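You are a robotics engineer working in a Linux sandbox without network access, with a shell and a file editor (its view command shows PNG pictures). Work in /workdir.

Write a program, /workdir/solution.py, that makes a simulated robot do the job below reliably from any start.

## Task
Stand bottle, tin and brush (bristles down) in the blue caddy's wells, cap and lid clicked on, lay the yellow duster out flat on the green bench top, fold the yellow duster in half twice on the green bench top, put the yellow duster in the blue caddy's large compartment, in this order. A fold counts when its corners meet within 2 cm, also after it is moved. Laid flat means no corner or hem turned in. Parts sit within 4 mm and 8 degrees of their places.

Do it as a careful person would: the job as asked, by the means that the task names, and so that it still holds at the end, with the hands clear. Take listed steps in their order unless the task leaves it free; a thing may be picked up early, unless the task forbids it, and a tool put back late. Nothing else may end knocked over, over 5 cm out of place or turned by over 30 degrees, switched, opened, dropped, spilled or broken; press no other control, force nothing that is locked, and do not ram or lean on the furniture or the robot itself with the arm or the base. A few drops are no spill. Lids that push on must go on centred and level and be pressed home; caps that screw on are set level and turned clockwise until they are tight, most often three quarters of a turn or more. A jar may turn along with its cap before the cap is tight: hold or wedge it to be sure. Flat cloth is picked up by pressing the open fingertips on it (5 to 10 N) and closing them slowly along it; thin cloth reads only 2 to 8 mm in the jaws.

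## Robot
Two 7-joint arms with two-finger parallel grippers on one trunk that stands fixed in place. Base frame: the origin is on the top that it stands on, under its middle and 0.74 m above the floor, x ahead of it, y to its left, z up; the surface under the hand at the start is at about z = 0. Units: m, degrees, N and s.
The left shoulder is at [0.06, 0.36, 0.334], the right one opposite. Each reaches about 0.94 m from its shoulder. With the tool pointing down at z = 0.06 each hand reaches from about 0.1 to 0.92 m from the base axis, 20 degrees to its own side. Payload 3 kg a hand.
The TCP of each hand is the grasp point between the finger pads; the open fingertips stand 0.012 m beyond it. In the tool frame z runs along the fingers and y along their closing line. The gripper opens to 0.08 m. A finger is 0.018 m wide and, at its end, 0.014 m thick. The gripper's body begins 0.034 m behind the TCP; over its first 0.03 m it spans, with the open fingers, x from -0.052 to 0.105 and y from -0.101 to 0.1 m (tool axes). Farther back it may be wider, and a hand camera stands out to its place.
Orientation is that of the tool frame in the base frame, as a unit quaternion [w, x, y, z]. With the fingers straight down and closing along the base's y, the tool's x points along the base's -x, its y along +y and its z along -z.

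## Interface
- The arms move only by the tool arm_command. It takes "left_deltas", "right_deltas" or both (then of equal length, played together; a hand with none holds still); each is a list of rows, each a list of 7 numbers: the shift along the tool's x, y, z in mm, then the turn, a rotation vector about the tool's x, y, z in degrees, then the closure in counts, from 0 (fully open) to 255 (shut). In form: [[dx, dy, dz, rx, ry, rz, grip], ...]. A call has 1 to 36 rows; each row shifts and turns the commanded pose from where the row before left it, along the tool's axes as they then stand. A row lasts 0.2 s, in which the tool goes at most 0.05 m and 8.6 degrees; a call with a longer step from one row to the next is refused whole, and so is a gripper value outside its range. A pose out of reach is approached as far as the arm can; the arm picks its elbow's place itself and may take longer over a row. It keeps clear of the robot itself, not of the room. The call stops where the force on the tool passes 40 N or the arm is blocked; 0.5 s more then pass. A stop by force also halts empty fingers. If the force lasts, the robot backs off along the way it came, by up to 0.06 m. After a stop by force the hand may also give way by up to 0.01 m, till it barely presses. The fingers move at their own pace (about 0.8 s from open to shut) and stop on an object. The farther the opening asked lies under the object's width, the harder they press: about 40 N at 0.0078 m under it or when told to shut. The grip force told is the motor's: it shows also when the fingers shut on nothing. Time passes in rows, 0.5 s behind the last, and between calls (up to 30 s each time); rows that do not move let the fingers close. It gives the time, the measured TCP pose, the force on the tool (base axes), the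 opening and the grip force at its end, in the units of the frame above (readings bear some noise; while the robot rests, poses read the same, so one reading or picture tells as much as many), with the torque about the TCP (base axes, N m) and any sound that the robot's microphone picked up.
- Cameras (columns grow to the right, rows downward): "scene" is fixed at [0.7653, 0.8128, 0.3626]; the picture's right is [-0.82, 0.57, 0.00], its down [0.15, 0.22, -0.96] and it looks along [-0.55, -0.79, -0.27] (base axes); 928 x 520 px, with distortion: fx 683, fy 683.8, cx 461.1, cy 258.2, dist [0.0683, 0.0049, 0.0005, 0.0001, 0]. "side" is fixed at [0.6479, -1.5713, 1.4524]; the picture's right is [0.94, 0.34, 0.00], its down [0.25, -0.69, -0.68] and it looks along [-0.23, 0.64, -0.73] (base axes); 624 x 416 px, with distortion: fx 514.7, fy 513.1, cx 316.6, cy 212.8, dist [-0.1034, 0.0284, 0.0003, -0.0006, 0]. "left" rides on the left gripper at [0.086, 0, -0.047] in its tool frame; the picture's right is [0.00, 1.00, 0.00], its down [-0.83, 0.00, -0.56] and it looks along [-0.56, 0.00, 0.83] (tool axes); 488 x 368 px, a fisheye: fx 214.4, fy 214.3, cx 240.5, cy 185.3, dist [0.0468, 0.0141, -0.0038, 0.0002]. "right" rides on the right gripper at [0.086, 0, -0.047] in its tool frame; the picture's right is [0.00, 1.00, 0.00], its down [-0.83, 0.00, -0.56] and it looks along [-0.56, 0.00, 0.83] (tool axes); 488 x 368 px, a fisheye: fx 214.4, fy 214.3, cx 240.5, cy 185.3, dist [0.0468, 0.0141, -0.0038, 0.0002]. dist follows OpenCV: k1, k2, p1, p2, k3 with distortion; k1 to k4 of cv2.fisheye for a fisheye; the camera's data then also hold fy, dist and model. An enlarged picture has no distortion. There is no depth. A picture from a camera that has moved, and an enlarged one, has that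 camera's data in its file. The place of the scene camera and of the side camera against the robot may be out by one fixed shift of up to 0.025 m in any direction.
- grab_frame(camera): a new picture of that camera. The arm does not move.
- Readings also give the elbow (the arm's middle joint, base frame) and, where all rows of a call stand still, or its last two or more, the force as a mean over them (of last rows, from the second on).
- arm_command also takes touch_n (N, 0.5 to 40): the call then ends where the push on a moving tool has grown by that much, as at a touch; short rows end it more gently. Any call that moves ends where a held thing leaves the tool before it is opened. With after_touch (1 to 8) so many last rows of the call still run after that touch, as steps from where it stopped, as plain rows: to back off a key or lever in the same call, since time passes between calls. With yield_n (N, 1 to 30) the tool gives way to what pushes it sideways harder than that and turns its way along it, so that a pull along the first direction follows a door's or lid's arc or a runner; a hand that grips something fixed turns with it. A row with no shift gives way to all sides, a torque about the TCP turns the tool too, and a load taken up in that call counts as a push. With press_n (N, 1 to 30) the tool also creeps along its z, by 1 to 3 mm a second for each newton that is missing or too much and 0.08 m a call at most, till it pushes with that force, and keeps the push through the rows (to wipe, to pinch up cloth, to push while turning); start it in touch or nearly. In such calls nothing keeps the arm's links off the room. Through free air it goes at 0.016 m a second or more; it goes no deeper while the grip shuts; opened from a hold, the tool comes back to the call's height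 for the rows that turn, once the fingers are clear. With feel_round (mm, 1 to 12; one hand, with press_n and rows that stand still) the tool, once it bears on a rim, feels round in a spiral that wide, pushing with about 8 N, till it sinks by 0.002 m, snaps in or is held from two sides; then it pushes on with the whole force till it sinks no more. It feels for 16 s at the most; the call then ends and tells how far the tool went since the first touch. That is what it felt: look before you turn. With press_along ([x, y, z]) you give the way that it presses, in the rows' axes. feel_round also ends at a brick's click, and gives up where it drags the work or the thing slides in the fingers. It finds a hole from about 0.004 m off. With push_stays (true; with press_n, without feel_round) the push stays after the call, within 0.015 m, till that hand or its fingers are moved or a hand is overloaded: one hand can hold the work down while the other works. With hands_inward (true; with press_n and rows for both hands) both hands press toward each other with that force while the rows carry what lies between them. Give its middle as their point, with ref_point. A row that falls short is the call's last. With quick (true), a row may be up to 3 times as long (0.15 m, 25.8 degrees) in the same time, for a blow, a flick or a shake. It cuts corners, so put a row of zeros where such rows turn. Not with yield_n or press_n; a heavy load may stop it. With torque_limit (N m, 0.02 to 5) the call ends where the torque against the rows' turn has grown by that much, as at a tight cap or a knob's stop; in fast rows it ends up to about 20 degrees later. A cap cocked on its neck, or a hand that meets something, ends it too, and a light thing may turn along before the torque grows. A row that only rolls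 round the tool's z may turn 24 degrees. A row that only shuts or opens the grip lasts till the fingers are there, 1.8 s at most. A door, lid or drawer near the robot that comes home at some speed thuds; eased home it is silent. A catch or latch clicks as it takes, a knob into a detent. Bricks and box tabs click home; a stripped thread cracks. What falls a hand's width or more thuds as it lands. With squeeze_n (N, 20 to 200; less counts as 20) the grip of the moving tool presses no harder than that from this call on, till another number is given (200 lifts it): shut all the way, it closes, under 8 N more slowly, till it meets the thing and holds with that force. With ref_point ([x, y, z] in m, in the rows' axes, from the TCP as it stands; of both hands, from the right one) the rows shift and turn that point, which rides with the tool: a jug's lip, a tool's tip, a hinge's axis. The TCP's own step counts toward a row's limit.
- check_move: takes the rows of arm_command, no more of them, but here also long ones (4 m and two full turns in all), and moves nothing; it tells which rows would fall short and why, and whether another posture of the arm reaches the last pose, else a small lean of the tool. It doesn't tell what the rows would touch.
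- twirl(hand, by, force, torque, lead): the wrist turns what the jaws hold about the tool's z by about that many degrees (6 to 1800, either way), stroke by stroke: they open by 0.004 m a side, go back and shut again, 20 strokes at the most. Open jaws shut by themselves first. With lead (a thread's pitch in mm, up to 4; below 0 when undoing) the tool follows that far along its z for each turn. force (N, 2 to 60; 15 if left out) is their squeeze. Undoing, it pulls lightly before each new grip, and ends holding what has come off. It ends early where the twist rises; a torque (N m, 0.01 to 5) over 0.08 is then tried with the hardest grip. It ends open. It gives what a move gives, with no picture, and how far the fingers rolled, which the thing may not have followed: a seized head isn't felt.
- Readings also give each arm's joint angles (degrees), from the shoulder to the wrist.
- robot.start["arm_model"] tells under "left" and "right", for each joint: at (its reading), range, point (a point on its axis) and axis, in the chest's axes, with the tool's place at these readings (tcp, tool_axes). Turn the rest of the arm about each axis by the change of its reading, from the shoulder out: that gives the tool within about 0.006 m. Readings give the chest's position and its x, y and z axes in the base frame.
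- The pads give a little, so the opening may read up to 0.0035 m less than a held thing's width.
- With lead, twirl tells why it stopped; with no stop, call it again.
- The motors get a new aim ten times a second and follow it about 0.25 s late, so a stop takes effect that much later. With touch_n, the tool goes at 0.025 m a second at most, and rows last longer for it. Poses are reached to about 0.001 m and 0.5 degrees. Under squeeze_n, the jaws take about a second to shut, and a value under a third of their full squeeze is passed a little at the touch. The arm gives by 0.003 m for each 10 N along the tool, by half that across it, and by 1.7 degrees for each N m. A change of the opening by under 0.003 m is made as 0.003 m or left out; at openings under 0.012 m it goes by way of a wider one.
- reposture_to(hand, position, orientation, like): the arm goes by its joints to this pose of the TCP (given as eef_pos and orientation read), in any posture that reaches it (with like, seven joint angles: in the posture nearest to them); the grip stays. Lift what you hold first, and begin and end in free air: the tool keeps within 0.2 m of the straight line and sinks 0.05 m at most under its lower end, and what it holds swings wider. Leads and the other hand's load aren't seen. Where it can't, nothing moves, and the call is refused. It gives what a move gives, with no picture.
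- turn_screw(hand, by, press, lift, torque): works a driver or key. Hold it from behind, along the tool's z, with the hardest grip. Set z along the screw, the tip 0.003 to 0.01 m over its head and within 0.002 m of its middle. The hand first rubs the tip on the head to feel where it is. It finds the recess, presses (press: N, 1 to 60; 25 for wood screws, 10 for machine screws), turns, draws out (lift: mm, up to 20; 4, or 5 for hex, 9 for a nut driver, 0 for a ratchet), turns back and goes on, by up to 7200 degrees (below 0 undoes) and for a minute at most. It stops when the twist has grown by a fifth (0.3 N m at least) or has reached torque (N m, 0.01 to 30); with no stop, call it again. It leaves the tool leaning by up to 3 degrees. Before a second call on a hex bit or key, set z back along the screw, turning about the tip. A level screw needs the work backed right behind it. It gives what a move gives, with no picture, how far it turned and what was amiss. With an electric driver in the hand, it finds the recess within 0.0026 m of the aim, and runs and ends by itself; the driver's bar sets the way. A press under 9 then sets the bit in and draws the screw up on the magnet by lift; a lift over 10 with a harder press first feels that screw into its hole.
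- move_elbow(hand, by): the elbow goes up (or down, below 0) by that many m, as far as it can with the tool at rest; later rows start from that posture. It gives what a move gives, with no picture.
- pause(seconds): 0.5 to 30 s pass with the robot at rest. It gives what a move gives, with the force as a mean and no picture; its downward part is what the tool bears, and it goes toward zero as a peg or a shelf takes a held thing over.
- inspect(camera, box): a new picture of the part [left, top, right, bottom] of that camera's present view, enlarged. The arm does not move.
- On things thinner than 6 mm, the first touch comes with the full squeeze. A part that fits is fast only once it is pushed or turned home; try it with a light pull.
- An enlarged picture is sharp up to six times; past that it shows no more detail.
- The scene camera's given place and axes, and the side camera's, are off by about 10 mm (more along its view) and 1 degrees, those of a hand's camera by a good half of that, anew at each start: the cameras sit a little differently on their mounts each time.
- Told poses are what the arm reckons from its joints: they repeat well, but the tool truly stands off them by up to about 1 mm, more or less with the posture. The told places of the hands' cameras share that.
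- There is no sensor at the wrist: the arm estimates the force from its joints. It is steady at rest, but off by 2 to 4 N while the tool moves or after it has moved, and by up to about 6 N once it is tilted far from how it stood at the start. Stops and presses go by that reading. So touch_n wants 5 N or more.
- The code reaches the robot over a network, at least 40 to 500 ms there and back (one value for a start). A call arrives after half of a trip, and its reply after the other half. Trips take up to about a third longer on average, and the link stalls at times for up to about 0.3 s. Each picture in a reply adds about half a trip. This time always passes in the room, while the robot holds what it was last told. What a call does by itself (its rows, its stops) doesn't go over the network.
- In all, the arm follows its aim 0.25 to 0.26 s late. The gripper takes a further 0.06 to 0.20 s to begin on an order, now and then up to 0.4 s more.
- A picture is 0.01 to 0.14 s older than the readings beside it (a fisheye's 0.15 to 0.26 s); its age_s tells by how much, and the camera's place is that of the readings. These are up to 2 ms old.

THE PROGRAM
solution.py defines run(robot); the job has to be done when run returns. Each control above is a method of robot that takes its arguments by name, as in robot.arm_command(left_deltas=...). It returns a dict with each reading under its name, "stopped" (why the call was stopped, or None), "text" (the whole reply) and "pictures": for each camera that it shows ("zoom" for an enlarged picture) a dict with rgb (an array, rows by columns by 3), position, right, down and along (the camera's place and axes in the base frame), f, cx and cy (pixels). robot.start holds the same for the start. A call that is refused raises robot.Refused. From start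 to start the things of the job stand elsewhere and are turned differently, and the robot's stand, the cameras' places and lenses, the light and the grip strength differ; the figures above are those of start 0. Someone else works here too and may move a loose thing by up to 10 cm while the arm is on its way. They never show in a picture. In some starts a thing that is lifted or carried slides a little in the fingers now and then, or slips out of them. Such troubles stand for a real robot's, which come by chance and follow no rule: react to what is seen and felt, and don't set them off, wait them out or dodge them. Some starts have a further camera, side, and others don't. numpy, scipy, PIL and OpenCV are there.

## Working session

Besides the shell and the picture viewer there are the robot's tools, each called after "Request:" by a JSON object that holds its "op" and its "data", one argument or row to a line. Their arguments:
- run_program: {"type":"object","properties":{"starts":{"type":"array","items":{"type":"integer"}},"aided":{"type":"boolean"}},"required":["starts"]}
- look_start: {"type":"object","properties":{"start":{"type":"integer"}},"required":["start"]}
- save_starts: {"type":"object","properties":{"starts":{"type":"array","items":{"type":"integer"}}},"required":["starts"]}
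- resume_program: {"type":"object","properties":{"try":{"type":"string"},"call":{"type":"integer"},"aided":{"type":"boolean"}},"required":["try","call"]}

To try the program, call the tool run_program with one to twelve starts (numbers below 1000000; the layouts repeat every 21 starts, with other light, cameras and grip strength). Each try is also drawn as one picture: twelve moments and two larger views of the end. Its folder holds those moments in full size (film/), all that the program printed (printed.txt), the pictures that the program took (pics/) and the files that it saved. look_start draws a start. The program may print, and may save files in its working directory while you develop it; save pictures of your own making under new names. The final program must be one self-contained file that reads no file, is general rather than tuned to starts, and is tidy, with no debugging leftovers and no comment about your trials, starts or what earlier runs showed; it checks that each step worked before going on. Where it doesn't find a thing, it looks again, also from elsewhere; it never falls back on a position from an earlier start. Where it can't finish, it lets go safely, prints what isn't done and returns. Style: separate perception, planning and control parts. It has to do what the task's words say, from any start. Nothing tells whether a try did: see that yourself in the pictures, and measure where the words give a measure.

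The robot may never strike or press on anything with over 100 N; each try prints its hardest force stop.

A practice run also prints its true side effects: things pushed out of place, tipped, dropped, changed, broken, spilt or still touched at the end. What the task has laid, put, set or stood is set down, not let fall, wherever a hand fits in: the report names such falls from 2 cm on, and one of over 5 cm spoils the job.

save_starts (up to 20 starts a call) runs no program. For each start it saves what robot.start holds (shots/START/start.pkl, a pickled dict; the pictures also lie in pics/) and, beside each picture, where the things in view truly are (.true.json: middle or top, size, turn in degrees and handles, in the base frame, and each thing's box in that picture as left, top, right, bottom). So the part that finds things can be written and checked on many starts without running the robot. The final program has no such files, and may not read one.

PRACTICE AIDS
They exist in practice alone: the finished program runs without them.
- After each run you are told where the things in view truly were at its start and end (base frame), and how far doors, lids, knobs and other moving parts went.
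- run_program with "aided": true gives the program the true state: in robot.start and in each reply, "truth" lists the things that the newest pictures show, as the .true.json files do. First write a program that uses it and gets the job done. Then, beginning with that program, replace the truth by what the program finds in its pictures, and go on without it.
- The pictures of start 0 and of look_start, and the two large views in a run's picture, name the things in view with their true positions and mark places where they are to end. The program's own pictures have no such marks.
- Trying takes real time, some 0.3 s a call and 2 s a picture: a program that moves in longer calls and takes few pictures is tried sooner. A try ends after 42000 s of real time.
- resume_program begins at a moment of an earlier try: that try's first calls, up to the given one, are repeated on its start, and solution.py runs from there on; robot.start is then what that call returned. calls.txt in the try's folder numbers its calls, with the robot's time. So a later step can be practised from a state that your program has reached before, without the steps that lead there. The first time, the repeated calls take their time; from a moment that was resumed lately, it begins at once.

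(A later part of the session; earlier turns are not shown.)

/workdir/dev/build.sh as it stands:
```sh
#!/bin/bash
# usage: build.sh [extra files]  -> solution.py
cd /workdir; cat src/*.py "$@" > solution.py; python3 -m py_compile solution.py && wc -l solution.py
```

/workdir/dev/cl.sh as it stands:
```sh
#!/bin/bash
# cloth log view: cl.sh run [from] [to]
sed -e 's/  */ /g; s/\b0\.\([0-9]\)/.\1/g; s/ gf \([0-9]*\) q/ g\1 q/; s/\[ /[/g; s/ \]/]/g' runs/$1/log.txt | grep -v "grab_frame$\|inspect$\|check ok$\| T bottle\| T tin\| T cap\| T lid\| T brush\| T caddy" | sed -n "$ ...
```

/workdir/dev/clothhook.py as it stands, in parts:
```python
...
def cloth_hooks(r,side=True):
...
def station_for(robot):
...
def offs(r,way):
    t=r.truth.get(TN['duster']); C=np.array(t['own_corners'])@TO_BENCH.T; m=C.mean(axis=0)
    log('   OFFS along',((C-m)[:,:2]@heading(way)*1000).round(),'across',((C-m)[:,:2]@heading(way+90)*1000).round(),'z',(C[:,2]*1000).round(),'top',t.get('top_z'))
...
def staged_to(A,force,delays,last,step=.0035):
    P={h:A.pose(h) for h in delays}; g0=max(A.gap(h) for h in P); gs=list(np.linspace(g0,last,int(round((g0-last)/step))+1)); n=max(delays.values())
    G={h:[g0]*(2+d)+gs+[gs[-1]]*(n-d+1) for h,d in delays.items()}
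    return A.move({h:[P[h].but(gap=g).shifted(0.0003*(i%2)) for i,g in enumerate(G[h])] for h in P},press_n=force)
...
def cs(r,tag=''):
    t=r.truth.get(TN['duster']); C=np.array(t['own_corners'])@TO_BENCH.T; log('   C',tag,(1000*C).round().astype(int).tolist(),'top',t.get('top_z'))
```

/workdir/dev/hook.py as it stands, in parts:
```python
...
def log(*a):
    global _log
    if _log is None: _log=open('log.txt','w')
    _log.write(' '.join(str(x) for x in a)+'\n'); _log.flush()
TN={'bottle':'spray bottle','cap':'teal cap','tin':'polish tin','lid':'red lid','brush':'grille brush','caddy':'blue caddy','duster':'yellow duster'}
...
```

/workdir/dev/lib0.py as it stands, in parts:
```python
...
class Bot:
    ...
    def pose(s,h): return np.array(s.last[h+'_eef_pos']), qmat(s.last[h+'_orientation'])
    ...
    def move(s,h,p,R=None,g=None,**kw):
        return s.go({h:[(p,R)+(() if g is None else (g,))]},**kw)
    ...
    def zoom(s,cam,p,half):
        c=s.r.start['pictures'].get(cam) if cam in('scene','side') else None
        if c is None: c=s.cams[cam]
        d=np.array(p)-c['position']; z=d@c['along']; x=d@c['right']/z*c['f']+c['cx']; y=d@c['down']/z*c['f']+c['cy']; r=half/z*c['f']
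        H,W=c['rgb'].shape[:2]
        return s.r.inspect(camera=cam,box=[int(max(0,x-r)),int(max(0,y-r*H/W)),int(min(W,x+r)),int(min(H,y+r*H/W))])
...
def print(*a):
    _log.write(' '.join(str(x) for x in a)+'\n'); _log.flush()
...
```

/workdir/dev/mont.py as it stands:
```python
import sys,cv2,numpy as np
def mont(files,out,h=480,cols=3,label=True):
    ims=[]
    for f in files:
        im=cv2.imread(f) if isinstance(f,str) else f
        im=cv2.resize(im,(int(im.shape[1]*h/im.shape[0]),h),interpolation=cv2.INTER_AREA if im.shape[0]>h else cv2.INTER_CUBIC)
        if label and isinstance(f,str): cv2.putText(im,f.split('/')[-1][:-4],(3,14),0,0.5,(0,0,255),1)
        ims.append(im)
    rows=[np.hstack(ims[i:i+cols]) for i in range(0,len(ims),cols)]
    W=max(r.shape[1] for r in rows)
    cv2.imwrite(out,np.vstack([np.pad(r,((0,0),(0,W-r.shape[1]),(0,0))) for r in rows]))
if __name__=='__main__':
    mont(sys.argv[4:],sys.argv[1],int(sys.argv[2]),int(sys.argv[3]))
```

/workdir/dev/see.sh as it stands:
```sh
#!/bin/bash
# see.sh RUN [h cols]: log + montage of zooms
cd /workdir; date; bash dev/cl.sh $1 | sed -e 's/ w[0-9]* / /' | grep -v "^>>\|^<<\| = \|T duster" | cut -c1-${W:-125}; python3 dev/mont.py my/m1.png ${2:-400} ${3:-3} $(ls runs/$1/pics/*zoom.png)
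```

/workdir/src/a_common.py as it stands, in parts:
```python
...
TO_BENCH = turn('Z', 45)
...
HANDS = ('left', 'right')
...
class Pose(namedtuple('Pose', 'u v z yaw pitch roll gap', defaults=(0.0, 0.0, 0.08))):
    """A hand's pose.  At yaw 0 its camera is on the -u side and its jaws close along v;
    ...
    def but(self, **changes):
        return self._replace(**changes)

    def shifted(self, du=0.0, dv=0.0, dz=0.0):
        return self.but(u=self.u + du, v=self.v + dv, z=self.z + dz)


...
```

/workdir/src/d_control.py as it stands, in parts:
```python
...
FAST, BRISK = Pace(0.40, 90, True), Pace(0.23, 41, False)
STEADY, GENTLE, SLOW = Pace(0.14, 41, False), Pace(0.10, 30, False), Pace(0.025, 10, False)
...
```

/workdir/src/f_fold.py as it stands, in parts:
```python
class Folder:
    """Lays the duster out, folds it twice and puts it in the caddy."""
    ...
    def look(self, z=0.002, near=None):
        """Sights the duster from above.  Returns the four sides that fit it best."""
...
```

View /workdir/my/m1.png

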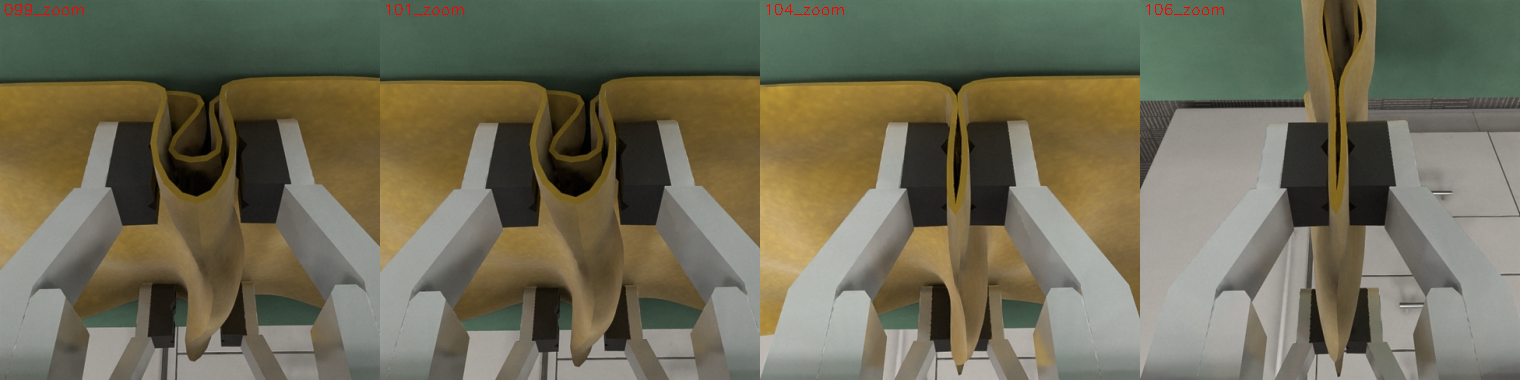

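```bash
cd /workdir && cat > dev/x41.py <<'E'
def run(robot):
    try:
        r,st=station_for(robot); cloth_hooks(r,False); f=Folder(st); A=f.arms
        A.aim['left']=A.pose('left').but(yaw=-90); A.aim['right']=A.pose('right').but(yaw=90)
        z=lambda: f.eye.zoom(A.pose('right').point-[0,.012,0],.04)
        A.move({h:[A.pose(h).shifted(dz=.004).but(gap=.08),A.pose(h).but(gap=.08)] for h in HANDS},GENTLE,rest=1)
        staged_to(A,10,{'left':0,'right':2},.058,.0045); z(); cs(r,'pressed')
        staged_to(A,10,{'left':0,'right':0},.044,.0045); z(); cs(r,'pressed')
        A.move({h:A.pose(h).shifted(dz=.009) for h in HANDS},GENTLE,rest=1); z(); cs(r,'unloaded')
        A.move({h:[A.pose(h).but(gap=g).shifted(0.0003*(i%2)) for i,g in enumerate((.039,.034,.029))] for h in HANDS},GENTLE,rest=1); z()
        A.move({h:[A.pose(h).but(gap=g).shifted(0.0003*(i%2)) for i,g in enumerate((.024,.019,.015))] for h in HANDS},GENTLE,rest=1); z()
        A.move({h:[A.pose(h).but(gap=0).shifted(0.0003*(i%2)) for i in range(6)] for h in HANDS},GENTLE); cs(r,'shut')
        A.move({h:A.pose(h).but(z=.175,gap=0.0) for h in HANDS},STEADY,rest=3); z(); cs(r,'hang'); offs(r,0)
    except Exception: log(traceback.format_exc()); print('crash')
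E
bash dev/build.sh dev/hook.py dev/clothhook.py dev/x41.py
```

```text
1519 solution.py
```

Request:
{"op": "resume_program", "data": {
  "try": "036_start8",
  "call": 71,
  "aided": true
}}

```text
start 8: the program ran to its end; ended at 183 s after 14 calls; force stops 0; side effects: care cloth is still touched; picture: runs/041_start8/film.png
truly, at the start (base frame, m): spray bottle middle [0.05, 0.149, 0.051], turned 134.0 degrees; polish tin middle [0.136, 0.182, 0.025], turned 134.0 degrees; grille brush middle [0.241, 0.283, 0.025], turned 134.0 degrees; teal cap middle [0.106, 0.105, 0.02], turned 134.0 degrees; red lid middle [0.194, 0.238, 0.014], turned 134.0 degrees; yellow duster middle [0.354, -0.015, 0.019], its own corners [[0.332, -0.123, 0.001], [0.287, -0.022, 0.001], [0.302, -0.011, 0.013], [0.46, -0.025, 0.001]], 25% lying open; green bench top top [0.247, -0.177, 0.0], turned 135.0 degrees; blue caddy's large compartment top [0.636, -0.24, 0.004], turned 135.0 degrees; blue caddy middle [0.608, -0.269, 0.013], turned 135.0 degrees; care kit board middle [0.157, 0.203, 0.004], turned 134.0 degrees; side rail middle [0.476, -0.167, -0.172], turned -45.0 degrees
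truly, at the end (base frame, m): spray bottle middle [0.05, 0.149, 0.051], turned 134.0 degrees; polish tin middle [0.136, 0.182, 0.025], turned 134.0 degrees; grille brush middle [0.241, 0.283, 0.025], turned 134.0 degrees; teal cap middle [0.106, 0.105, 0.02], turned 134.0 degrees; red lid middle [0.194, 0.238, 0.014], turned 134.0 degrees; yellow duster middle [0.451, 0.001, 0.11], its own corners [[0.411, -0.043, 0.027], [0.405, -0.051, 0.044], [0.386, -0.034, 0.043], [0.394, -0.033, 0.043]], 6% lying open; green bench top top [0.247, -0.177, 0.0], turned 135.0 degrees; blue caddy's large compartment top [0.636, -0.24, 0.004], turned 135.0 degrees; blue caddy middle [0.608, -0.269, 0.013], turned 135.0 degrees; end block middle [0.292, -0.026, -0.177], turned 135.0 degrees; side rail middle [0.476, -0.167, -0.172], turned -45.0 degrees; care kit board middle [0.157, 0.203, 0.004], turned 134.0 degrees; end block middle [0.237, 0.029, -0.177], turned 135.0 degrees; panel kit board middle [0.405, -0.238, -0.186], turned 135.0 degrees; thumb nut middle [0.211, 0.098, -0.179], turned 135.0 degrees
```

```bash
cd /workdir && bash dev/see.sh 041_start8 300 6 | cut -c1-95
```

```text
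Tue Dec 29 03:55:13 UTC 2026
 #1 t149.5 l [.3185 .3803 .017] [-89.8 -.2 -.2] F [0. 1. -1.] gap .0798 g0 q [7 37 25 125 -36 2
 #1 t149.5 r [.3182 .2664 .0172] [90.3 .1 -0.] F [1. 0. -0.] gap .0801 g0 q [46 27 -2 139 4 14 
 #2 t153.2 l [.3202 .3806 .0143] [-89.7 -0. -.1] F [0. 1. 10.] gap .0568 g0 q [8 37 24 125 -36 
 #2 t153.2 r [.3187 .2679 .0148] [90.2 -.1 -.1] F [2. -2. 11.] gap .0571 g2 q [46 28 -2 138 4 1
 C pressed [[460, 254, 3], [455, 249, 1], [182, 251, 7], [185, 254, 5]] top .025
 #4 t157.2 l [.3199 .3807 .0144] [-89.6 .2 -.2] F [1. 0. 8.] gap .0426 g0 q [8 37 24 125 -36 25
 #4 t157.2 r [.3186 .2681 .0148] [90. -.2 .1] F [-1. -0. 11.] gap .0431 g1 q [46 28 -2 138 4 14
 C pressed [[453, 254, 3], [448, 248, 1], [189, 251, 7], [191, 253, 6]] top .026
 #6 t159.7 l [.3179 .38 .019] [-89.7 -0. -.1] F [0. 0. -0.] gap .0426 g0 q [7 36 25 126 -36 25 
 #6 t159.7 r [.3185 .2659 .019] [90. -.1 0.] F [0. 2. -2.] gap .0426 g0 q [46 27 -2 139 4 14 -6
 C unloaded [[453, 253, 3], [448, 248, 1], [188, 250, 7], [192, 252, 5]] top .029
 #8 t162.5 l [.3186 .3801 .019] [-89.7 0. -.3] F [0. -0. -0.] gap .0294 g0 q [7 36 25 126 -36 2
 #8 t162.5 r [.3185 .266 .019] [90. -.1 0.] F [0. 2. -2.] gap .0286 g0 q [46 27 -2 139 4 14 -6]
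 #10 t170.9 l [.3187 .3801 .0189] [-89.7 0. -.3] F [-0. -0. -0.] gap .0126 g0 q [7 36 25 126 -3
 #10 t170.9 r [.3184 .2662 .0197] [90.2 -.1 .1] F [1. 1. -1.] gap .0148 g3 q [46 27 -2 139 4 14
 #12 t178.8 l [.3186 .38 .0188] [-89.7 0. -.3] F [0. -0. -0.] gap .005 g5 q [7 36 25 126 -36 25
 #12 t178.8 r [.3183 .2663 .0198] [90.2 -.1 .1] F [1. 2. -1.] gap .0048 g6 q [46 27 -2 139 4 14
 C shut [[448, 260, 3], [436, 252, 1], [198, 247, 6], [200, 250, 4]] top .034
 #13 t181.7 l [.3186 .3799 .1754] [-89.7 0. -.3] F [-0. -0. -0.] gap .005 g4 q [-12 17 48 129 -
 #13 t181.7 r [.3191 .2659 .1752] [90.2 -.1 .1] F [0. 1. -3.] gap .0048 g6 q [46 3 -4 141 0 36 
 C hang [[324, 260, 27], [324, 250, 44], [298, 249, 43], [303, 256, 43]] top .188
 OFFS along [12. 12. -14. -10.] across [6. -4. -5. 2.] z [27. 44. 43. 43.] top .188
```

View /workdir/my/m1.png

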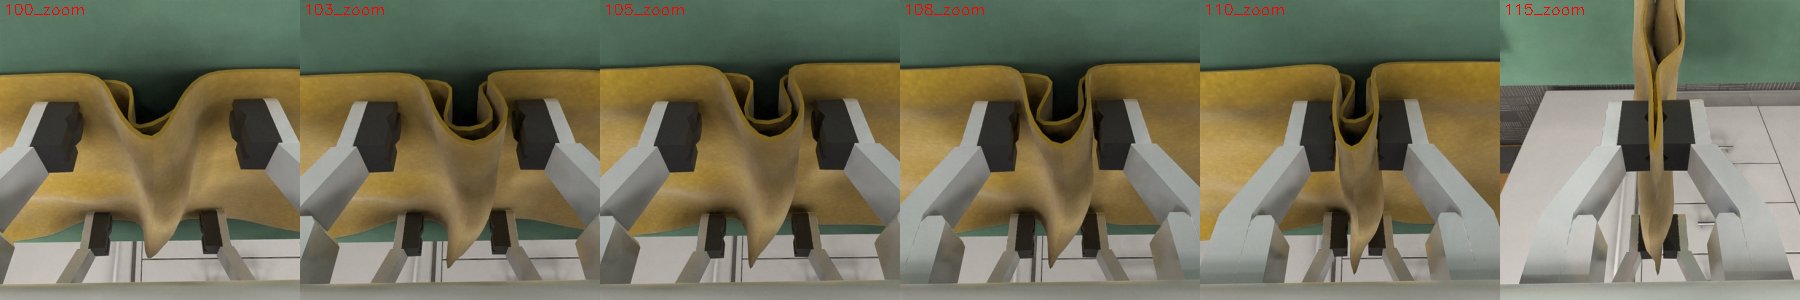

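```bash
cd /workdir && ls runs/039_start8/pics runs/038_start8/pics | grep png | tr '\n' ' '; python3 dev/mont.py my/m1.png 330 5 runs/036_start8/pics/{100,103,105,111,114,117}_zoom.png runs/039_start8/pics/{117,121,125}_zoom.png;  for r in 036 038 039; do echo $r; bash dev/cl.sh ${r}_start8 | grep "OFFS\|PAIRS" | cut -c1-120; done; grep -A3 "#2[2-6] " runs/036_start8/log.txt | grep "T dus\|#" | cut -c1-150
```

```text
100_zoom.png 103_zoom.png 105_zoom.png 107_zoom.png 110_right.png 111_zoom.png 112_zoom.png 118_zoom.png 120_zoom.png 123_zoom.png 127_right.png 128_zoom.png 129_zoom.png 113_right.png 114_zoom.png 117_zoom.png 121_zoom.png 124_zoom.png 125_zoom.png 130_right.png 131_zoom.png 132_zoom.png 135_zoom.png 139_zoom.png 141_zoom.png 142_zoom.png 149_right.png 152_right.png 153_zoom.png 154_zoom.png 036
 PAIRS 01:7/8 02:300/300 03:297/297 12:296/296 13:293/294 23:5/5 open .5
 OFFS along [12. 11. -15. -9.] across [10. -2. -7. 1.] z [20. 36. 45. 41.] top .179
 OFFS along [9. 5. -9. -5.] across [11. -2. -6. -2.] z [8. 7. 9. 5.] top .052
 OFFS along [10. 6. -9. -6.] across [11. -2. -6. -2.] z [8. 6. 10. 5.] top .026
 PAIRS 01:14/14 02:25/26 03:21/21 12:16/16 13:12/12 23:5/7 open .26
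 OFFS along [10. 6. -9. -6.] across [11. -2. -6. -2.] z [8. 6. 10. 5.] top .026
 OFFS along [8. 5. -7. -7.] across [11. -2. -6. -2.] z [7. 7. 12. 6.] top .029
 OFFS along [-7. 24. -9. -8.] across [3. 6. -6. -3.] z [40. 48. 61. 59.] top .192
 OFFS along [-16. 12. 1. 3.] across [7. -6. -2. 1.] z [5. 10. 12. 11.] top .053
 PAIRS 01:31/31 02:21/22 03:21/22 12:10/11 13:10/10 23:3/3 open .27
 OFFS along [-16. 11. 2. 3.] across [8. -6. -2. 1.] z [5. 9. 13. 12.] top .027
038
 OFFS along [13. 12. -13. -12.] across [8. -4. -7. 2.] z [23. 41. 41. 39.] top .187
 OFFS along [-1. 23. -14. -8.] across [10. -6. -4. 0.] z [1. 1. 4. 6.] top .128
 OFFS along [-8. 17. -5. -4.] across [11. -7. -4. -0.] z [1. 4. 7. 6.] top .046
 OFFS along [-15. 10. 2. 2.] across [14. -4. -7. -3.] z [1. 4. 9. 9.] top .021
 PAIRS 01:30/31 02:27/28 03:24/25 12:9/10 13:8/9 23:4/4 open .27
 OFFS along [-15. 10. 2. 2.] across [14. -4. -7. -3.] z [1. 4. 9. 9.] top .021
 OFFS along [-15. 10. 3. 2.] across [13. -3. -8. -3.] z [1. 5. 9. 9.] top .024
 OFFS along [-21. -2. 16. 8.] across [12. 1. -10. -3.] z [1. 2. 14. 12.] top .073
 OFFS along [-23. -5. 17. 11.] across [10. 1. -8. -2.] z [7. 8. 15. 15.] top .055
 PAIRS 01:20/20 02:44/45 03:36/37 12:25/26 13:17/18 23:9/9 open .29
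 OFFS along [-22. -5. 17. 11.] across [11. 1. -9. -3.] z [7. 8. 15. 15.] top .025
039
 PAIRS 01:30/31 02:27/28 03:24/25 12:9/10 13:8/9 23:4/4 open .27
 OFFS along [-1. 5. -4. -0.] across [20. -10. -7. -4.] z [1. 4. 8. 8.] top .029
 OFFS along [-5. -12. 8. 8.] across [-18. 14. -1. 3.] z [36. 43. 49. 46.] top .243
 OFFS along [-21. -10. 13. 17.] across [-14. 19. -2. -4.] z [5. 1. 3. 1.] top .036
 PAIRS 01:34/34 02:37/37 03:40/40 12:32/32 13:36/36 23:4/5 open .26
 OFFS along [-21. -10. 14. 18.] across [-13. 19. -2. -3.] z [5. 1. 3. 1.] top .029
 OFFS along [-21. -10. 14. 18.] across [-13. 19. -2. -3.] z [5. 1. 3. 1.] top .029
 OFFS along [-21. -10. 14. 18.] across [-13. 19. -2. -3.] z [5. 1. 3. 1.] top .029
 OFFS along [-21. -10. 14. 18.] across [-13. 19. -2. -3.] z [5. 1. 3. 1.] top .029
 PAIRS 01:34/34 02:37/37 03:40/40 12:32/32 13:36/36 23:4/5 open .26
 OFFS along [-21. -10. 14. 18.] across [-13. 19. -2. -3.] z [5. 1. 3. 1.] top .029
  #22 t195.7 w333 r [0.358  0.3118 0.0156] [134.   -0.    0.2] F [3. 4. 7.] gap 0.0053 gf 5 q [ 43  32  -4 129   6  19 -55]
      T duster [[0.32, 0.215, 0.007], [0.327, 0.204, 0.007], [0.32, 0.192, 0.012], [0.318, 0.195, 0.006]] open 0.23 0.029
  #23 inspect
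  #24 t200.8 w377 r [0.5111 0.2775 0.1809] [ 90.3  -0.1 -37.8] F [ 0.  3. -0.] gap 0.0031 gf 28 q [ 21  22 -10 114  36  73 -54]
      T duster [[0.479, 0.229, 0.04], [0.51, 0.231, 0.048], [0.476, 0.22, 0.061], [0.477, 0.223, 0.059]] open 0.12 0.192
  #25 inspect
      T duster [[0.478, 0.229, 0.04], [0.509, 0.232, 0.048], [0.476, 0.22, 0.061], [0.477, 0.223, 0.059]] open 0.12 0.192
  #26 t205.2 w419 r [0.6805 0.2775 0.0426] [ 90.3  -0.1 -38.3] F [-1.  1.  1.] gap 0.0031 gf 28 q [  9  54 -12  81  36  80 -64]
      T duster [[0.549, 0.218, 0.005], [0.576, 0.204, 0.009], [0.566, 0.208, 0.012], [0.568, 0.211, 0.011]] open 0.25 0.053
  #27 inspect
      T duster [[0.549, 0.218, 0.005], [0.576, 0.204, 0.01], [0.566, 0.208, 0.012], [0.568, 0.211, 0.011]] open 0.25 0.053
```

View /workdir/my/m1.png

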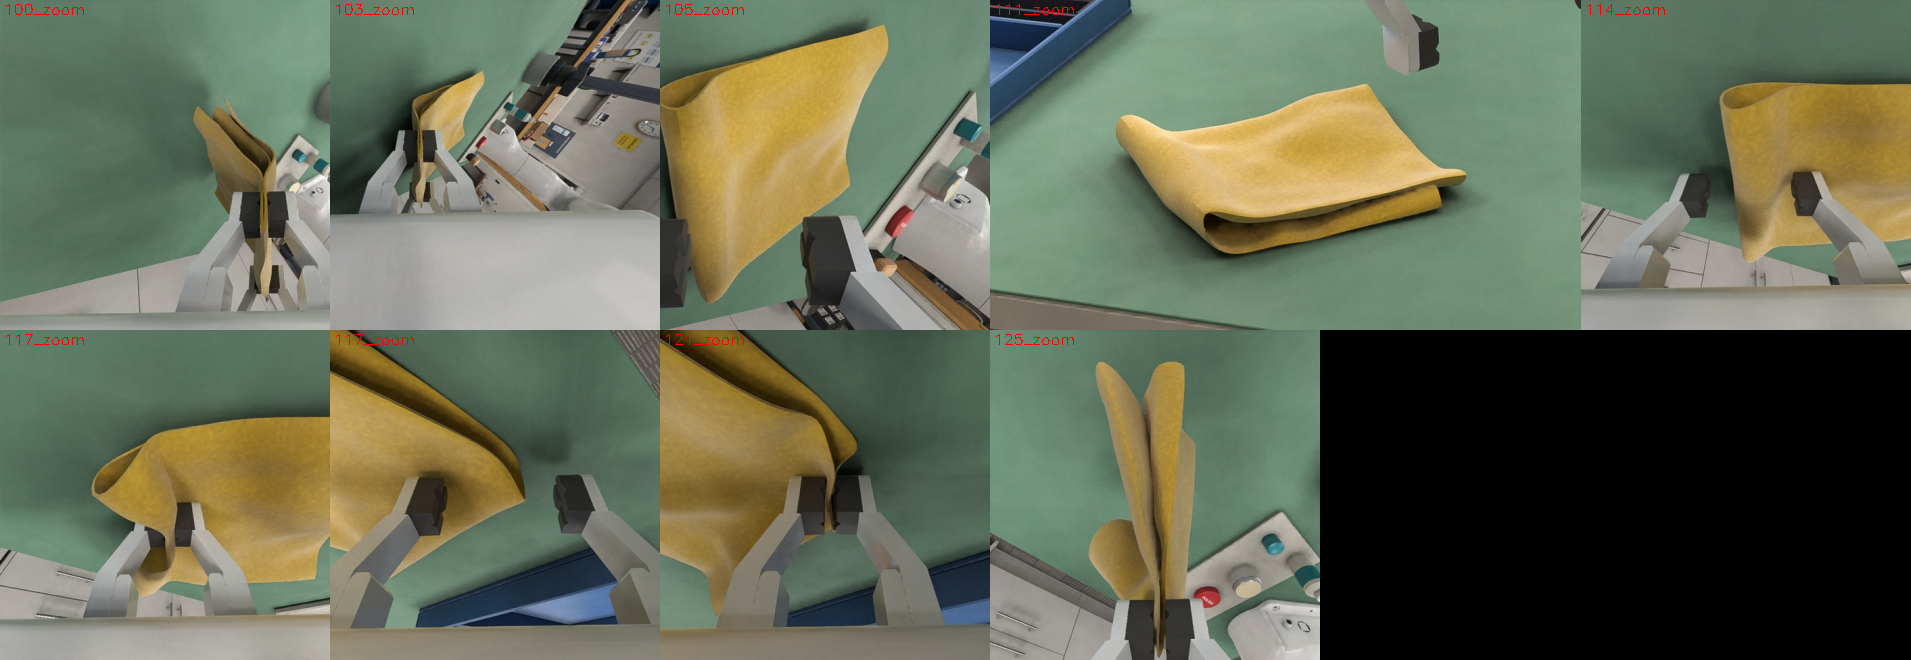

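```bash
cd /workdir
cat > dev/x42.py <<'E'
def run(robot):
    try:
        r,st=station_for(robot); cloth_hooks(r,False); f=Folder(st); A=f.arms
        A.aim['left']=A.pose('left').but(yaw=-90); A.aim['right']=A.pose('right').but(yaw=90)
        z=lambda: f.eye.zoom(A.pose('right').point-[0,.012,-.005],.045)
        P={h:A.pose(h).but(gap=.08) for h in HANDS}
        A.move({h:[P[h].shifted(dz=.004),P[h]] for h in HANDS},GENTLE,rest=1)
        staged_to(A,10,{'left':0,'right':2},.044,.005); z(); cs(r,'pressed')
        A.move({h:[P[h].shifted(dz=.005).but(gap=.044)]*2+[P[h].shifted(dz=.005)]*3+[P[h]] for h in HANDS},GENTLE,rest=1); z(); cs(r,'opened')
        staged_to(A,10,{'left':0,'right':0},.030,.005); z(); cs(r,'pressed')
        staged_to(A,10,{'left':0,'right':0},.015,.005); z()
        A.move({h:[A.pose(h).but(gap=0).shifted(0.0003*(i%2)) for i in range(6)] for h in HANDS},GENTLE); cs(r,'shut'); z()
        A.move({h:A.pose(h).but(z=.155,gap=0.0) for h in HANDS},STEADY,rest=3); z(); cs(r,'hang'); offs(r,0)
    except Exception: log(traceback.format_exc()); print('crash')
E
bash dev/build.sh dev/hook.py dev/clothhook.py dev/x42.py
```

```text
1519 solution.py
```

Request:
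{"op": "resume_program", "data": {
  "try": "036_start8",
  "call": 71,
  "aided": true
}}

```text
start 8: the program ran to its end; ended at 181 s after 13 calls; force stops 0; side effects: care cloth is still touched; picture: runs/042_start8/film.png
truly, at the start (base frame, m): spray bottle middle [0.05, 0.149, 0.051], turned 134.0 degrees; polish tin middle [0.136, 0.182, 0.025], turned 134.0 degrees; grille brush middle [0.241, 0.283, 0.025], turned 134.0 degrees; teal cap middle [0.106, 0.105, 0.02], turned 134.0 degrees; red lid middle [0.194, 0.238, 0.014], turned 134.0 degrees; yellow duster middle [0.354, -0.015, 0.019], its own corners [[0.332, -0.123, 0.001], [0.287, -0.022, 0.001], [0.302, -0.011, 0.013], [0.46, -0.025, 0.001]], 25% lying open; green bench top top [0.247, -0.177, 0.0], turned 135.0 degrees; blue caddy's large compartment top [0.636, -0.24, 0.004], turned 135.0 degrees; blue caddy middle [0.608, -0.269, 0.013], turned 135.0 degrees; care kit board middle [0.157, 0.203, 0.004], turned 134.0 degrees; side rail middle [0.476, -0.167, -0.172], turned -45.0 degrees
truly, at the end (base frame, m): spray bottle middle [0.05, 0.149, 0.051], turned 134.0 degrees; polish tin middle [0.136, 0.182, 0.025], turned 134.0 degrees; grille brush middle [0.241, 0.283, 0.025], turned 134.0 degrees; teal cap middle [0.106, 0.105, 0.02], turned 134.0 degrees; red lid middle [0.194, 0.238, 0.014], turned 134.0 degrees; yellow duster middle [0.453, 0.004, 0.108], its own corners [[0.438, -0.035, 0.008], [0.424, -0.041, 0.021], [0.392, -0.04, 0.051], [0.397, -0.039, 0.05]], 7% lying open; green bench top top [0.247, -0.177, 0.0], turned 135.0 degrees; blue caddy's large compartment top [0.636, -0.24, 0.004], turned 135.0 degrees; blue caddy middle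 [0.608, -0.269, 0.013], turned 135.0 degrees; end block middle [0.292, -0.026, -0.177], turned 135.0 degrees; side rail middle [0.476, -0.167, -0.172], turned -45.0 degrees; care kit board middle [0.157, 0.203, 0.004], turned 134.0 degrees; end block middle [0.237, 0.029, -0.177], turned 135.0 degrees; panel kit board middle [0.405, -0.238, -0.186], turned 135.0 degrees; thumb nut middle [0.211, 0.098, -0.179], turned 135.0 degrees
```

```bash
cd /workdir && bash dev/see.sh 042_start8 300 6 | cut -c1-95 | grep -v " l \["
```

```text
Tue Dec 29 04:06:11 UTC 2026
 #1 t149.5 r [.3182 .2664 .0172] [90.3 .1 -0.] F [1. 0. -0.] gap .0801 g0 q [46 27 -2 139 4 14 
 #2 t154.7 r [.3186 .268 .0149] [90.2 -.1 0.] F [1. 1. 10.] gap .0423 g1 q [46 28 -2 138 4 14 -
 C pressed [[453, 254, 2], [448, 249, 1], [190, 250, 6], [192, 253, 5]] top .027
 #4 t158.3 r [.3178 .265 .0152] [90.3 .1 .1] F [1. 1. 5.] gap .0801 g0 q [46 28 -2 139 4 14 -6]
 C opened [[453, 253, 3], [448, 248, 1], [190, 249, 8], [192, 251, 6]] top .03
 #6 t164.7 r [.3175 .2663 .015] [90.3 -.1 -.1] F [-1. 2. 10.] gap .0302 g2 q [45 28 -2 139 4 13
 C pressed [[428, 252, 3], [422, 248, 1], [213, 250, 6], [216, 252, 5]] top .037
 #8 t168.5 r [.3172 .267 .0164] [90.5 0. .1] F [1. -1. 3.] gap .0137 g3 q [46 28 -2 138 4 14 -6
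 STOP stopped in row 7 (right hand): the held thing left the tool; the commanded pose is now th
 #10 t176.4 r [.317 .2666 .0165] [90.6 -.1 0.] F [1. 0. 2.] gap .0053 g4 q [45 28 -2 139 4 14 -
 C shut [[442, 271, 3], [433, 263, 1], [226, 249, 4], [228, 252, 3]] top .045
 #12 t180.1 r [.3173 .2668 .1536] [90.6 0. -0.] F [0. 2. -3.] gap .005 g5 q [46 6 -4 142 1 32 -
 C hang [[337, 284, 9], [332, 271, 22], [307, 249, 51], [310, 253, 50]] top .185
 OFFS along [15. 10. -14. -11.] across [20. 7. -15. -11.] z [9. 22. 51. 50.] top .185
```

View /workdir/my/m1.png

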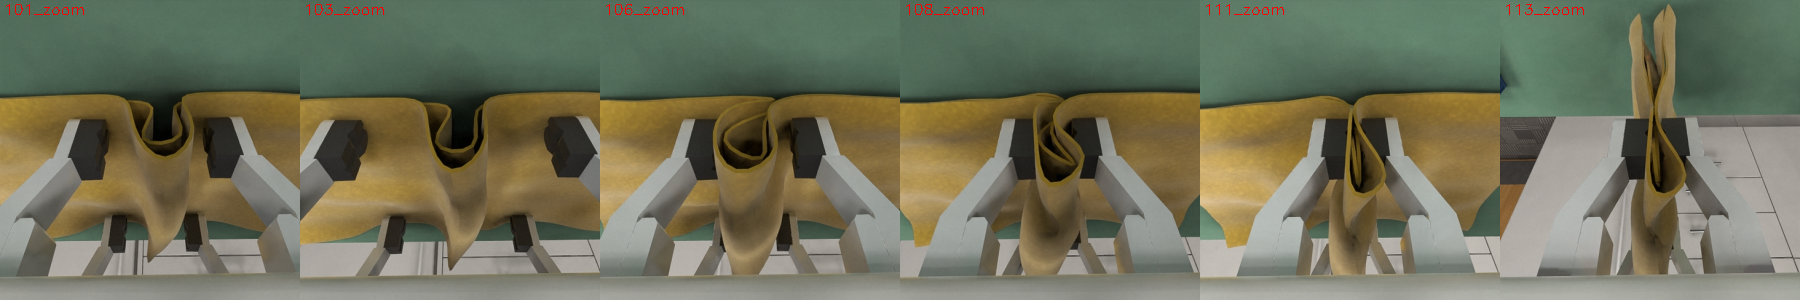

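```bash
cd /workdir
cat > dev/x43.py <<'E'
def truec(r): return np.array(r.truth[TN['duster']]['own_corners'])@TO_BENCH.T
def run(robot):
    try:
        r,st=station_for(robot); cloth_hooks(r,False); f=Folder(st); A=f.arms
        A.aim['left']=A.pose('left').but(yaw=-90); A.aim['right']=A.pose('right').but(yaw=90)
        A.move({'left':A.pose('left').shifted(0,.05,.05)},BRISK); f.eye.look()
        for p,arc in ((.003,((.002,.005),(.005,.010),(.010,.015),(.018,.019))),(.007,((.002,.005),(.005,.010),(.010,.015),(.018,.019))),(.002,((.005,.004),(.010,.008),(.016,.012),(.024,.016)))):
            C=truec(r); e0,e1=min(C[2:,0]),max(C[2:,0]); a=2.0
            z0=.012+.054*np.sin(np.radians(a))-.001
            P=Pose(e0-.004+.04,.272,z0,90,0,a,.08); Q=P.but(u=e1+p+.04)
            z=lambda: f.eye.zoom(A.pose('right').point-[.03,.02,.005],.04)
            A.move({'right':[P.but(z=.03),P.shifted(dz=.004),P,P,Q.but(u=(P.u+Q.u)/2),Q]},GENTLE,rest=1); z(); cs(r,'pushed')
            base=A.pose('right'); base=base.but(z=base.z+.001)
            A.move({'right':[base.shifted(du,0,dz) for du,dz in arc[:2]]},SLOW,rest=1); z(); cs(r,'half')
            base=base.but(z=base.z-.001)
            A.move({'right':[base.shifted(du,0,dz) for du,dz in arc[2:]]},SLOW,rest=1); z(); cs(r,'up')
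            A.move({'right':[A.pose('right').shifted(-.035,0,0)]},GENTLE,rest=1); f.eye.look(); cs(r,'off')
    except Exception: log(traceback.format_exc()); print('crash')
E
bash dev/build.sh dev/hook.py dev/clothhook.py dev/x43.py
```

```text
1523 solution.py
```

Request:
{"op": "resume_program", "data": {
  "try": "035_start8",
  "call": 70,
  "aided": true
}}

```text
start 8: the program ran to its end; ended at 187 s after 26 calls; force stops 0; side effects: none; picture: runs/043_start8/film.png
truly, at the start (base frame, m): spray bottle middle [0.05, 0.149, 0.051], turned 134.0 degrees; polish tin middle [0.136, 0.182, 0.025], turned 134.0 degrees; grille brush middle [0.241, 0.283, 0.025], turned 134.0 degrees; teal cap middle [0.106, 0.105, 0.02], turned 134.0 degrees; red lid middle [0.194, 0.238, 0.014], turned 134.0 degrees; yellow duster middle [0.354, -0.015, 0.019], its own corners [[0.332, -0.123, 0.001], [0.287, -0.022, 0.001], [0.302, -0.011, 0.013], [0.46, -0.025, 0.001]], 25% lying open; green bench top top [0.247, -0.177, 0.0], turned 135.0 degrees; blue caddy's large compartment top [0.636, -0.24, 0.004], turned 135.0 degrees; blue caddy middle [0.608, -0.269, 0.013], turned 135.0 degrees; care kit board middle [0.157, 0.203, 0.004], turned 134.0 degrees; side rail middle [0.476, -0.167, -0.172], turned -45.0 degrees
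truly, at the end (base frame, m): spray bottle middle [0.05, 0.149, 0.051], turned 134.0 degrees; polish tin middle [0.136, 0.182, 0.025], turned 134.0 degrees; grille brush middle [0.241, 0.283, 0.025], turned 134.0 degrees; teal cap middle [0.106, 0.105, 0.02], turned 134.0 degrees; red lid middle [0.194, 0.238, 0.014], turned 134.0 degrees; yellow duster middle [0.469, -0.013, 0.003], its own corners [[0.537, -0.158, 0.003], [0.53, -0.16, 0.001], [0.311, 0.027, 0.007], [0.316, 0.027, 0.006]], 50% lying open; green bench top top [0.247, -0.177, 0.0], turned 135.0 degrees; blue caddy's large compartment top [0.636, -0.24, 0.004], turned 135.0 degrees; end block middle [0.292, -0.026, -0.177], turned 135.0 degrees; end block middle [0.237, 0.029, -0.177], turned 135.0 degrees; thumb nut middle [0.211, 0.098, -0.179], turned 135.0 degrees; care kit board middle [0.157, 0.203, 0.004], turned 134.0 degrees; side rail middle [0.476, -0.167, -0.172], turned -45.0 degrees; brown postal box left front ear middle [0.113, 0.112, -0.193], turned to -0.0 degrees (shut 90.0, open 0.0); panel kit board middle [0.405, -0.238, -0.186], turned 135.0 degrees; blue caddy middle [0.608, -0.269, 0.013], turned 135.0 degrees
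truly, parts that move: brown postal box left front ear turns from 90 (shut) to 0 (open) degrees: -0 at the start, -0 to -0 on the way, -0 at the end; brown postal box inner wall turns from 90 (shut) to 0 (open) degrees: 0 at the start, 0 to 0 on the way, 0 at the end; brown postal box wall top turns from 90 (shut) to 0 (open) degrees: -0 at the start, -0 to -0 on the way, -0 at the end
```

```bash
cd /workdir && bash dev/see.sh 043_start8 300 6 | cut -c1-85 | grep -v " l \["
```

```text
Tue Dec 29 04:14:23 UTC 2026
 #3 t153.4 r [.2152 .2724 .014] [90.2 -.2 1.7] F [-3. 0. 2.] gap .0801 g0 q [56 29 -1
 C pushed [[470, 254, 3], [467, 247, 1], [180, 246, 8], [182, 249, 7]] top .015
 #5 t156.4 r [.2212 .2725 .0241] [90.1 -.2 1.9] F [-1. 1. -1.] gap .0801 g0 q [55 27 
 C half [[471, 255, 3], [467, 248, 1], [180, 245, 7], [182, 249, 6]] top .015
 #7 t159.4 r [.2332 .272 .0327] [90.1 -.2 1.9] F [-2. 0. -1.] gap .0801 g0 q [54 26 -
 C up [[471, 255, 3], [467, 248, 1], [192, 247, 24], [182, 250, 9]] top .024
 #9 t162.0 r [.1988 .2724 .0336] [90.1 -.1 1.6] F [0. 2. -2.] gap .0801 g0 q [57 26 -
 C off [[471, 255, 3], [467, 248, 1], [178, 245, 7], [182, 248, 6]] top .015
 #11 t165.4 r [.228 .2718 .0141] [90.2 -.2 1.8] F [-2. 2. 2.] gap .0801 g0 q [54 29 -
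 C pushed [[482, 262, 3], [478, 256, 1], [192, 240, 9], [197, 245, 7]] top .015
 #13 t168.3 r [.2332 .2722 .0235] [90.1 -.3 2.] F [-1. 1. -2.] gap .0801 g0 q [54 27 
 C half [[483, 262, 3], [479, 257, 1], [193, 240, 7], [196, 244, 6]] top .015
 #15 t171.3 r [.2459 .2711 .0338] [90.1 -.3 2.] F [-0. 1. -3.] gap .0801 g0 q [52 25 
 C up [[483, 262, 3], [479, 257, 1], [205, 242, 24], [196, 245, 8]] top .024
 #17 t174.0 r [.2114 .272 .0339] [90.1 -.4 2.1] F [2. 2. 0.] gap .0801 g0 q [56 26 -1
 C off [[483, 262, 3], [479, 257, 1], [191, 240, 6], [194, 244, 5]] top .015
 #19 t177.3 r [.2351 .271 .0138] [90.3 .3 1.5] F [-5. 2. 5.] gap .0801 g0 q [52 29 0 
 C pushed [[489, 267, 3], [485, 260, 1], [199, 239, 8], [202, 243, 7]] top .015
 #21 t180.2 r [.2465 .2714 .0213] [90.2 .3 1.7] F [-0. -0. -3.] gap .0801 g0 q [51 27
 C half [[491, 268, 3], [488, 262, 1], [206, 240, 16], [206, 243, 7]] top .016
 #23 t183.0 r [.259 .2706 .03] [90.2 .3 1.7] F [-1. 1. -2.] gap .0801 g0 q [50 26 0 1
 C up [[491, 268, 3], [488, 262, 1], [222, 240, 25], [206, 243, 8]] top .025
 #25 t185.5 r [.2244 .271 .0303] [90.2 .3 1.7] F [0. 1. -1.] gap .0801 g0 q [54 26 0 
 C off [[491, 268, 3], [488, 262, 1], [201, 239, 7], [204, 243, 6]] top .015
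```

View /workdir/my/m1.png

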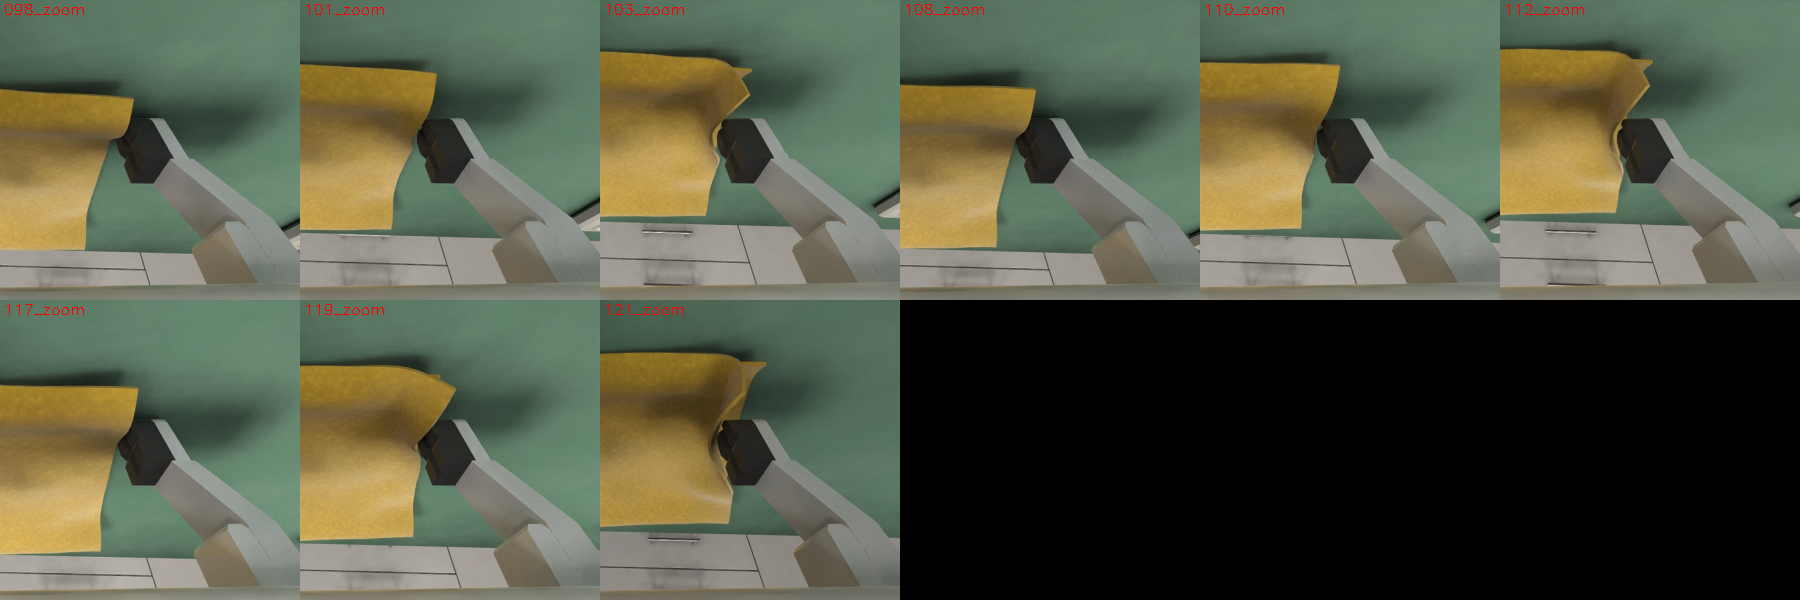

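```bash
cd /workdir
cat >> dev/clothhook.py <<'E'
def truec(r): return np.array(r.truth[TN['duster']]['own_corners'])@TO_BENCH.T
E
cat > dev/x44.py <<'E'
def run(robot):
    try:
        r,st=station_for(robot); cloth_hooks(r,False); f=Folder(st); A=f.arms
        A.aim['left']=A.pose('left').but(yaw=-90); A.aim['right']=A.pose('right').but(yaw=90)
        A.move({'left':A.pose('left').shifted(0,.05,.05)},BRISK); f.eye.look()
        shallow=((.008,.002),(.014,.005),(.021,.009),(.028,.014),(.035,.019))
        for s,v,arc in ((1,.264,shallow),(-1,.272,shallow)):
            C=truec(r); E=C[2:,0] if s>0 else C[:2,0]; e0=E[np.argmin(s*E)]; a=2.0
            z0=.012+.054*np.sin(np.radians(a))-.001
            P=Pose(e0+s*(.04-.004),v,z0,90,0,s*a,.08); Q=P.shifted(s*.007)
            z=lambda: f.eye.zoom(A.pose('right').point-[s*.03,.02,.005],.04)
            A.move({'right':[P.but(z=.04)]},BRISK,rest=1)
            A.move({'right':[P.shifted(dz=.004),P,P]},GENTLE); 
            base=A.pose('right').shifted(s*.007); 
            A.move({'right':[base]+[base.shifted(s*du,0,dz+.001) for du,dz in arc[:3]]},SLOW,rest=1); z(); cs(r,'half')
            A.move({'right':[base.shifted(s*du,0,dz) for du,dz in arc[3:]]},SLOW,rest=1); z(); cs(r,'up')
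            A.move({'right':[base.shifted(s*.039,0,.009)]},SLOW,rest=1); z(); cs(r,'down')
            if s>0:
                A.move({'right':[A.pose('right').shifted(-s*.045,0,0),A.pose('right').shifted(-s*.045,0,.03)]},GENTLE,rest=1); f.eye.look(); cs(r,'off')
            else:
                p=A.pose('right')
                A.move({'right':[p.shifted(-s*(.08-g)/2).but(gap=g) for g in np.linspace(.07,.01,7)]},GENTLE,rest=1); f.eye.zoom(A.pose('right').point-[0,.02,.005],.04); cs(r,'closing')
                A.move({'right':[A.pose('right').but(gap=0).shifted(0.0003*(i%2)) for i in range(5)]},GENTLE); 
                A.move({'right':A.pose('right').shifted(-.03,0,.05)},GENTLE,rest=1); f.eye.zoom(A.pose('right').point-[0,.02,.005],.05); cs(r,'lift')
    except Exception: log(traceback.format_exc()); print('crash')
E
bash dev/build.sh dev/hook.py dev/clothhook.py dev/x44.py
```

```text
1531 solution.py
```

Request:
{"op": "resume_program", "data": {
  "try": "035_start8",
  "call": 70,
  "aided": true
}}

```text
start 8: the program ran to its end; ended at 190 s after 25 calls; force stops 0; side effects: care cloth is still touched; picture: runs/044_start8/film.png
truly, at the start (base frame, m): spray bottle middle [0.05, 0.149, 0.051], turned 134.0 degrees; polish tin middle [0.136, 0.182, 0.025], turned 134.0 degrees; grille brush middle [0.241, 0.283, 0.025], turned 134.0 degrees; teal cap middle [0.106, 0.105, 0.02], turned 134.0 degrees; red lid middle [0.194, 0.238, 0.014], turned 134.0 degrees; yellow duster middle [0.354, -0.015, 0.019], its own corners [[0.332, -0.123, 0.001], [0.287, -0.022, 0.001], [0.302, -0.011, 0.013], [0.46, -0.025, 0.001]], 25% lying open; green bench top top [0.247, -0.177, 0.0], turned 135.0 degrees; blue caddy's large compartment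 top [0.636, -0.24, 0.004], turned 135.0 degrees; blue caddy middle [0.608, -0.269, 0.013], turned 135.0 degrees; care kit board middle [0.157, 0.203, 0.004], turned 134.0 degrees; side rail middle [0.476, -0.167, -0.172], turned -45.0 degrees
truly, at the end (base frame, m): spray bottle middle [0.05, 0.149, 0.051], turned 134.0 degrees; polish tin middle [0.136, 0.182, 0.025], turned 134.0 degrees; grille brush middle [0.241, 0.283, 0.025], turned 134.0 degrees; teal cap middle [0.106, 0.105, 0.02], turned 134.0 degrees; red lid middle [0.194, 0.238, 0.014], turned 134.0 degrees; yellow duster middle [0.447, -0.007, 0.016], its own corners [[0.464, -0.093, 0.075], [0.463, -0.094, 0.089], [0.305, 0.035, 0.015], [0.306, 0.038, 0.006]], 39% lying open; green bench top top [0.247, -0.177, 0.0], turned 135.0 degrees; blue caddy's large compartment top [0.636, -0.24, 0.004], turned 135.0 degrees; blue caddy middle [0.608, -0.269, 0.013], turned 135.0 degrees; side rail middle [0.476, -0.167, -0.172], turned -45.0 degrees; care kit board middle [0.157, 0.203, 0.004], turned 134.0 degrees; panel kit board middle [0.405, -0.238, -0.186], turned 135.0 degrees; end block middle [0.292, -0.026, -0.177], turned 135.0 degrees; end block middle [0.237, 0.029, -0.177], turned 135.0 degrees; thumb nut middle [0.211, 0.098, -0.179], turned 135.0 degrees; cover nut middle [0.436, -0.24, -0.3], turned 135.0 degrees
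truly, parts that move: brown postal box left front ear turns from 90 (shut) to 0 (open) degrees: -0 at the start, -0 to -0 on the way, -0 at the end; brown postal box inner wall turns from 90 (shut) to 0 (open) degrees: 0 at the start, 0 to 0 on the way, 0 at the end; brown postal box wall top turns from 90 (shut) to 0 (open) degrees: -0 at the start, -0 to -0 on the way, -0 at the end
```

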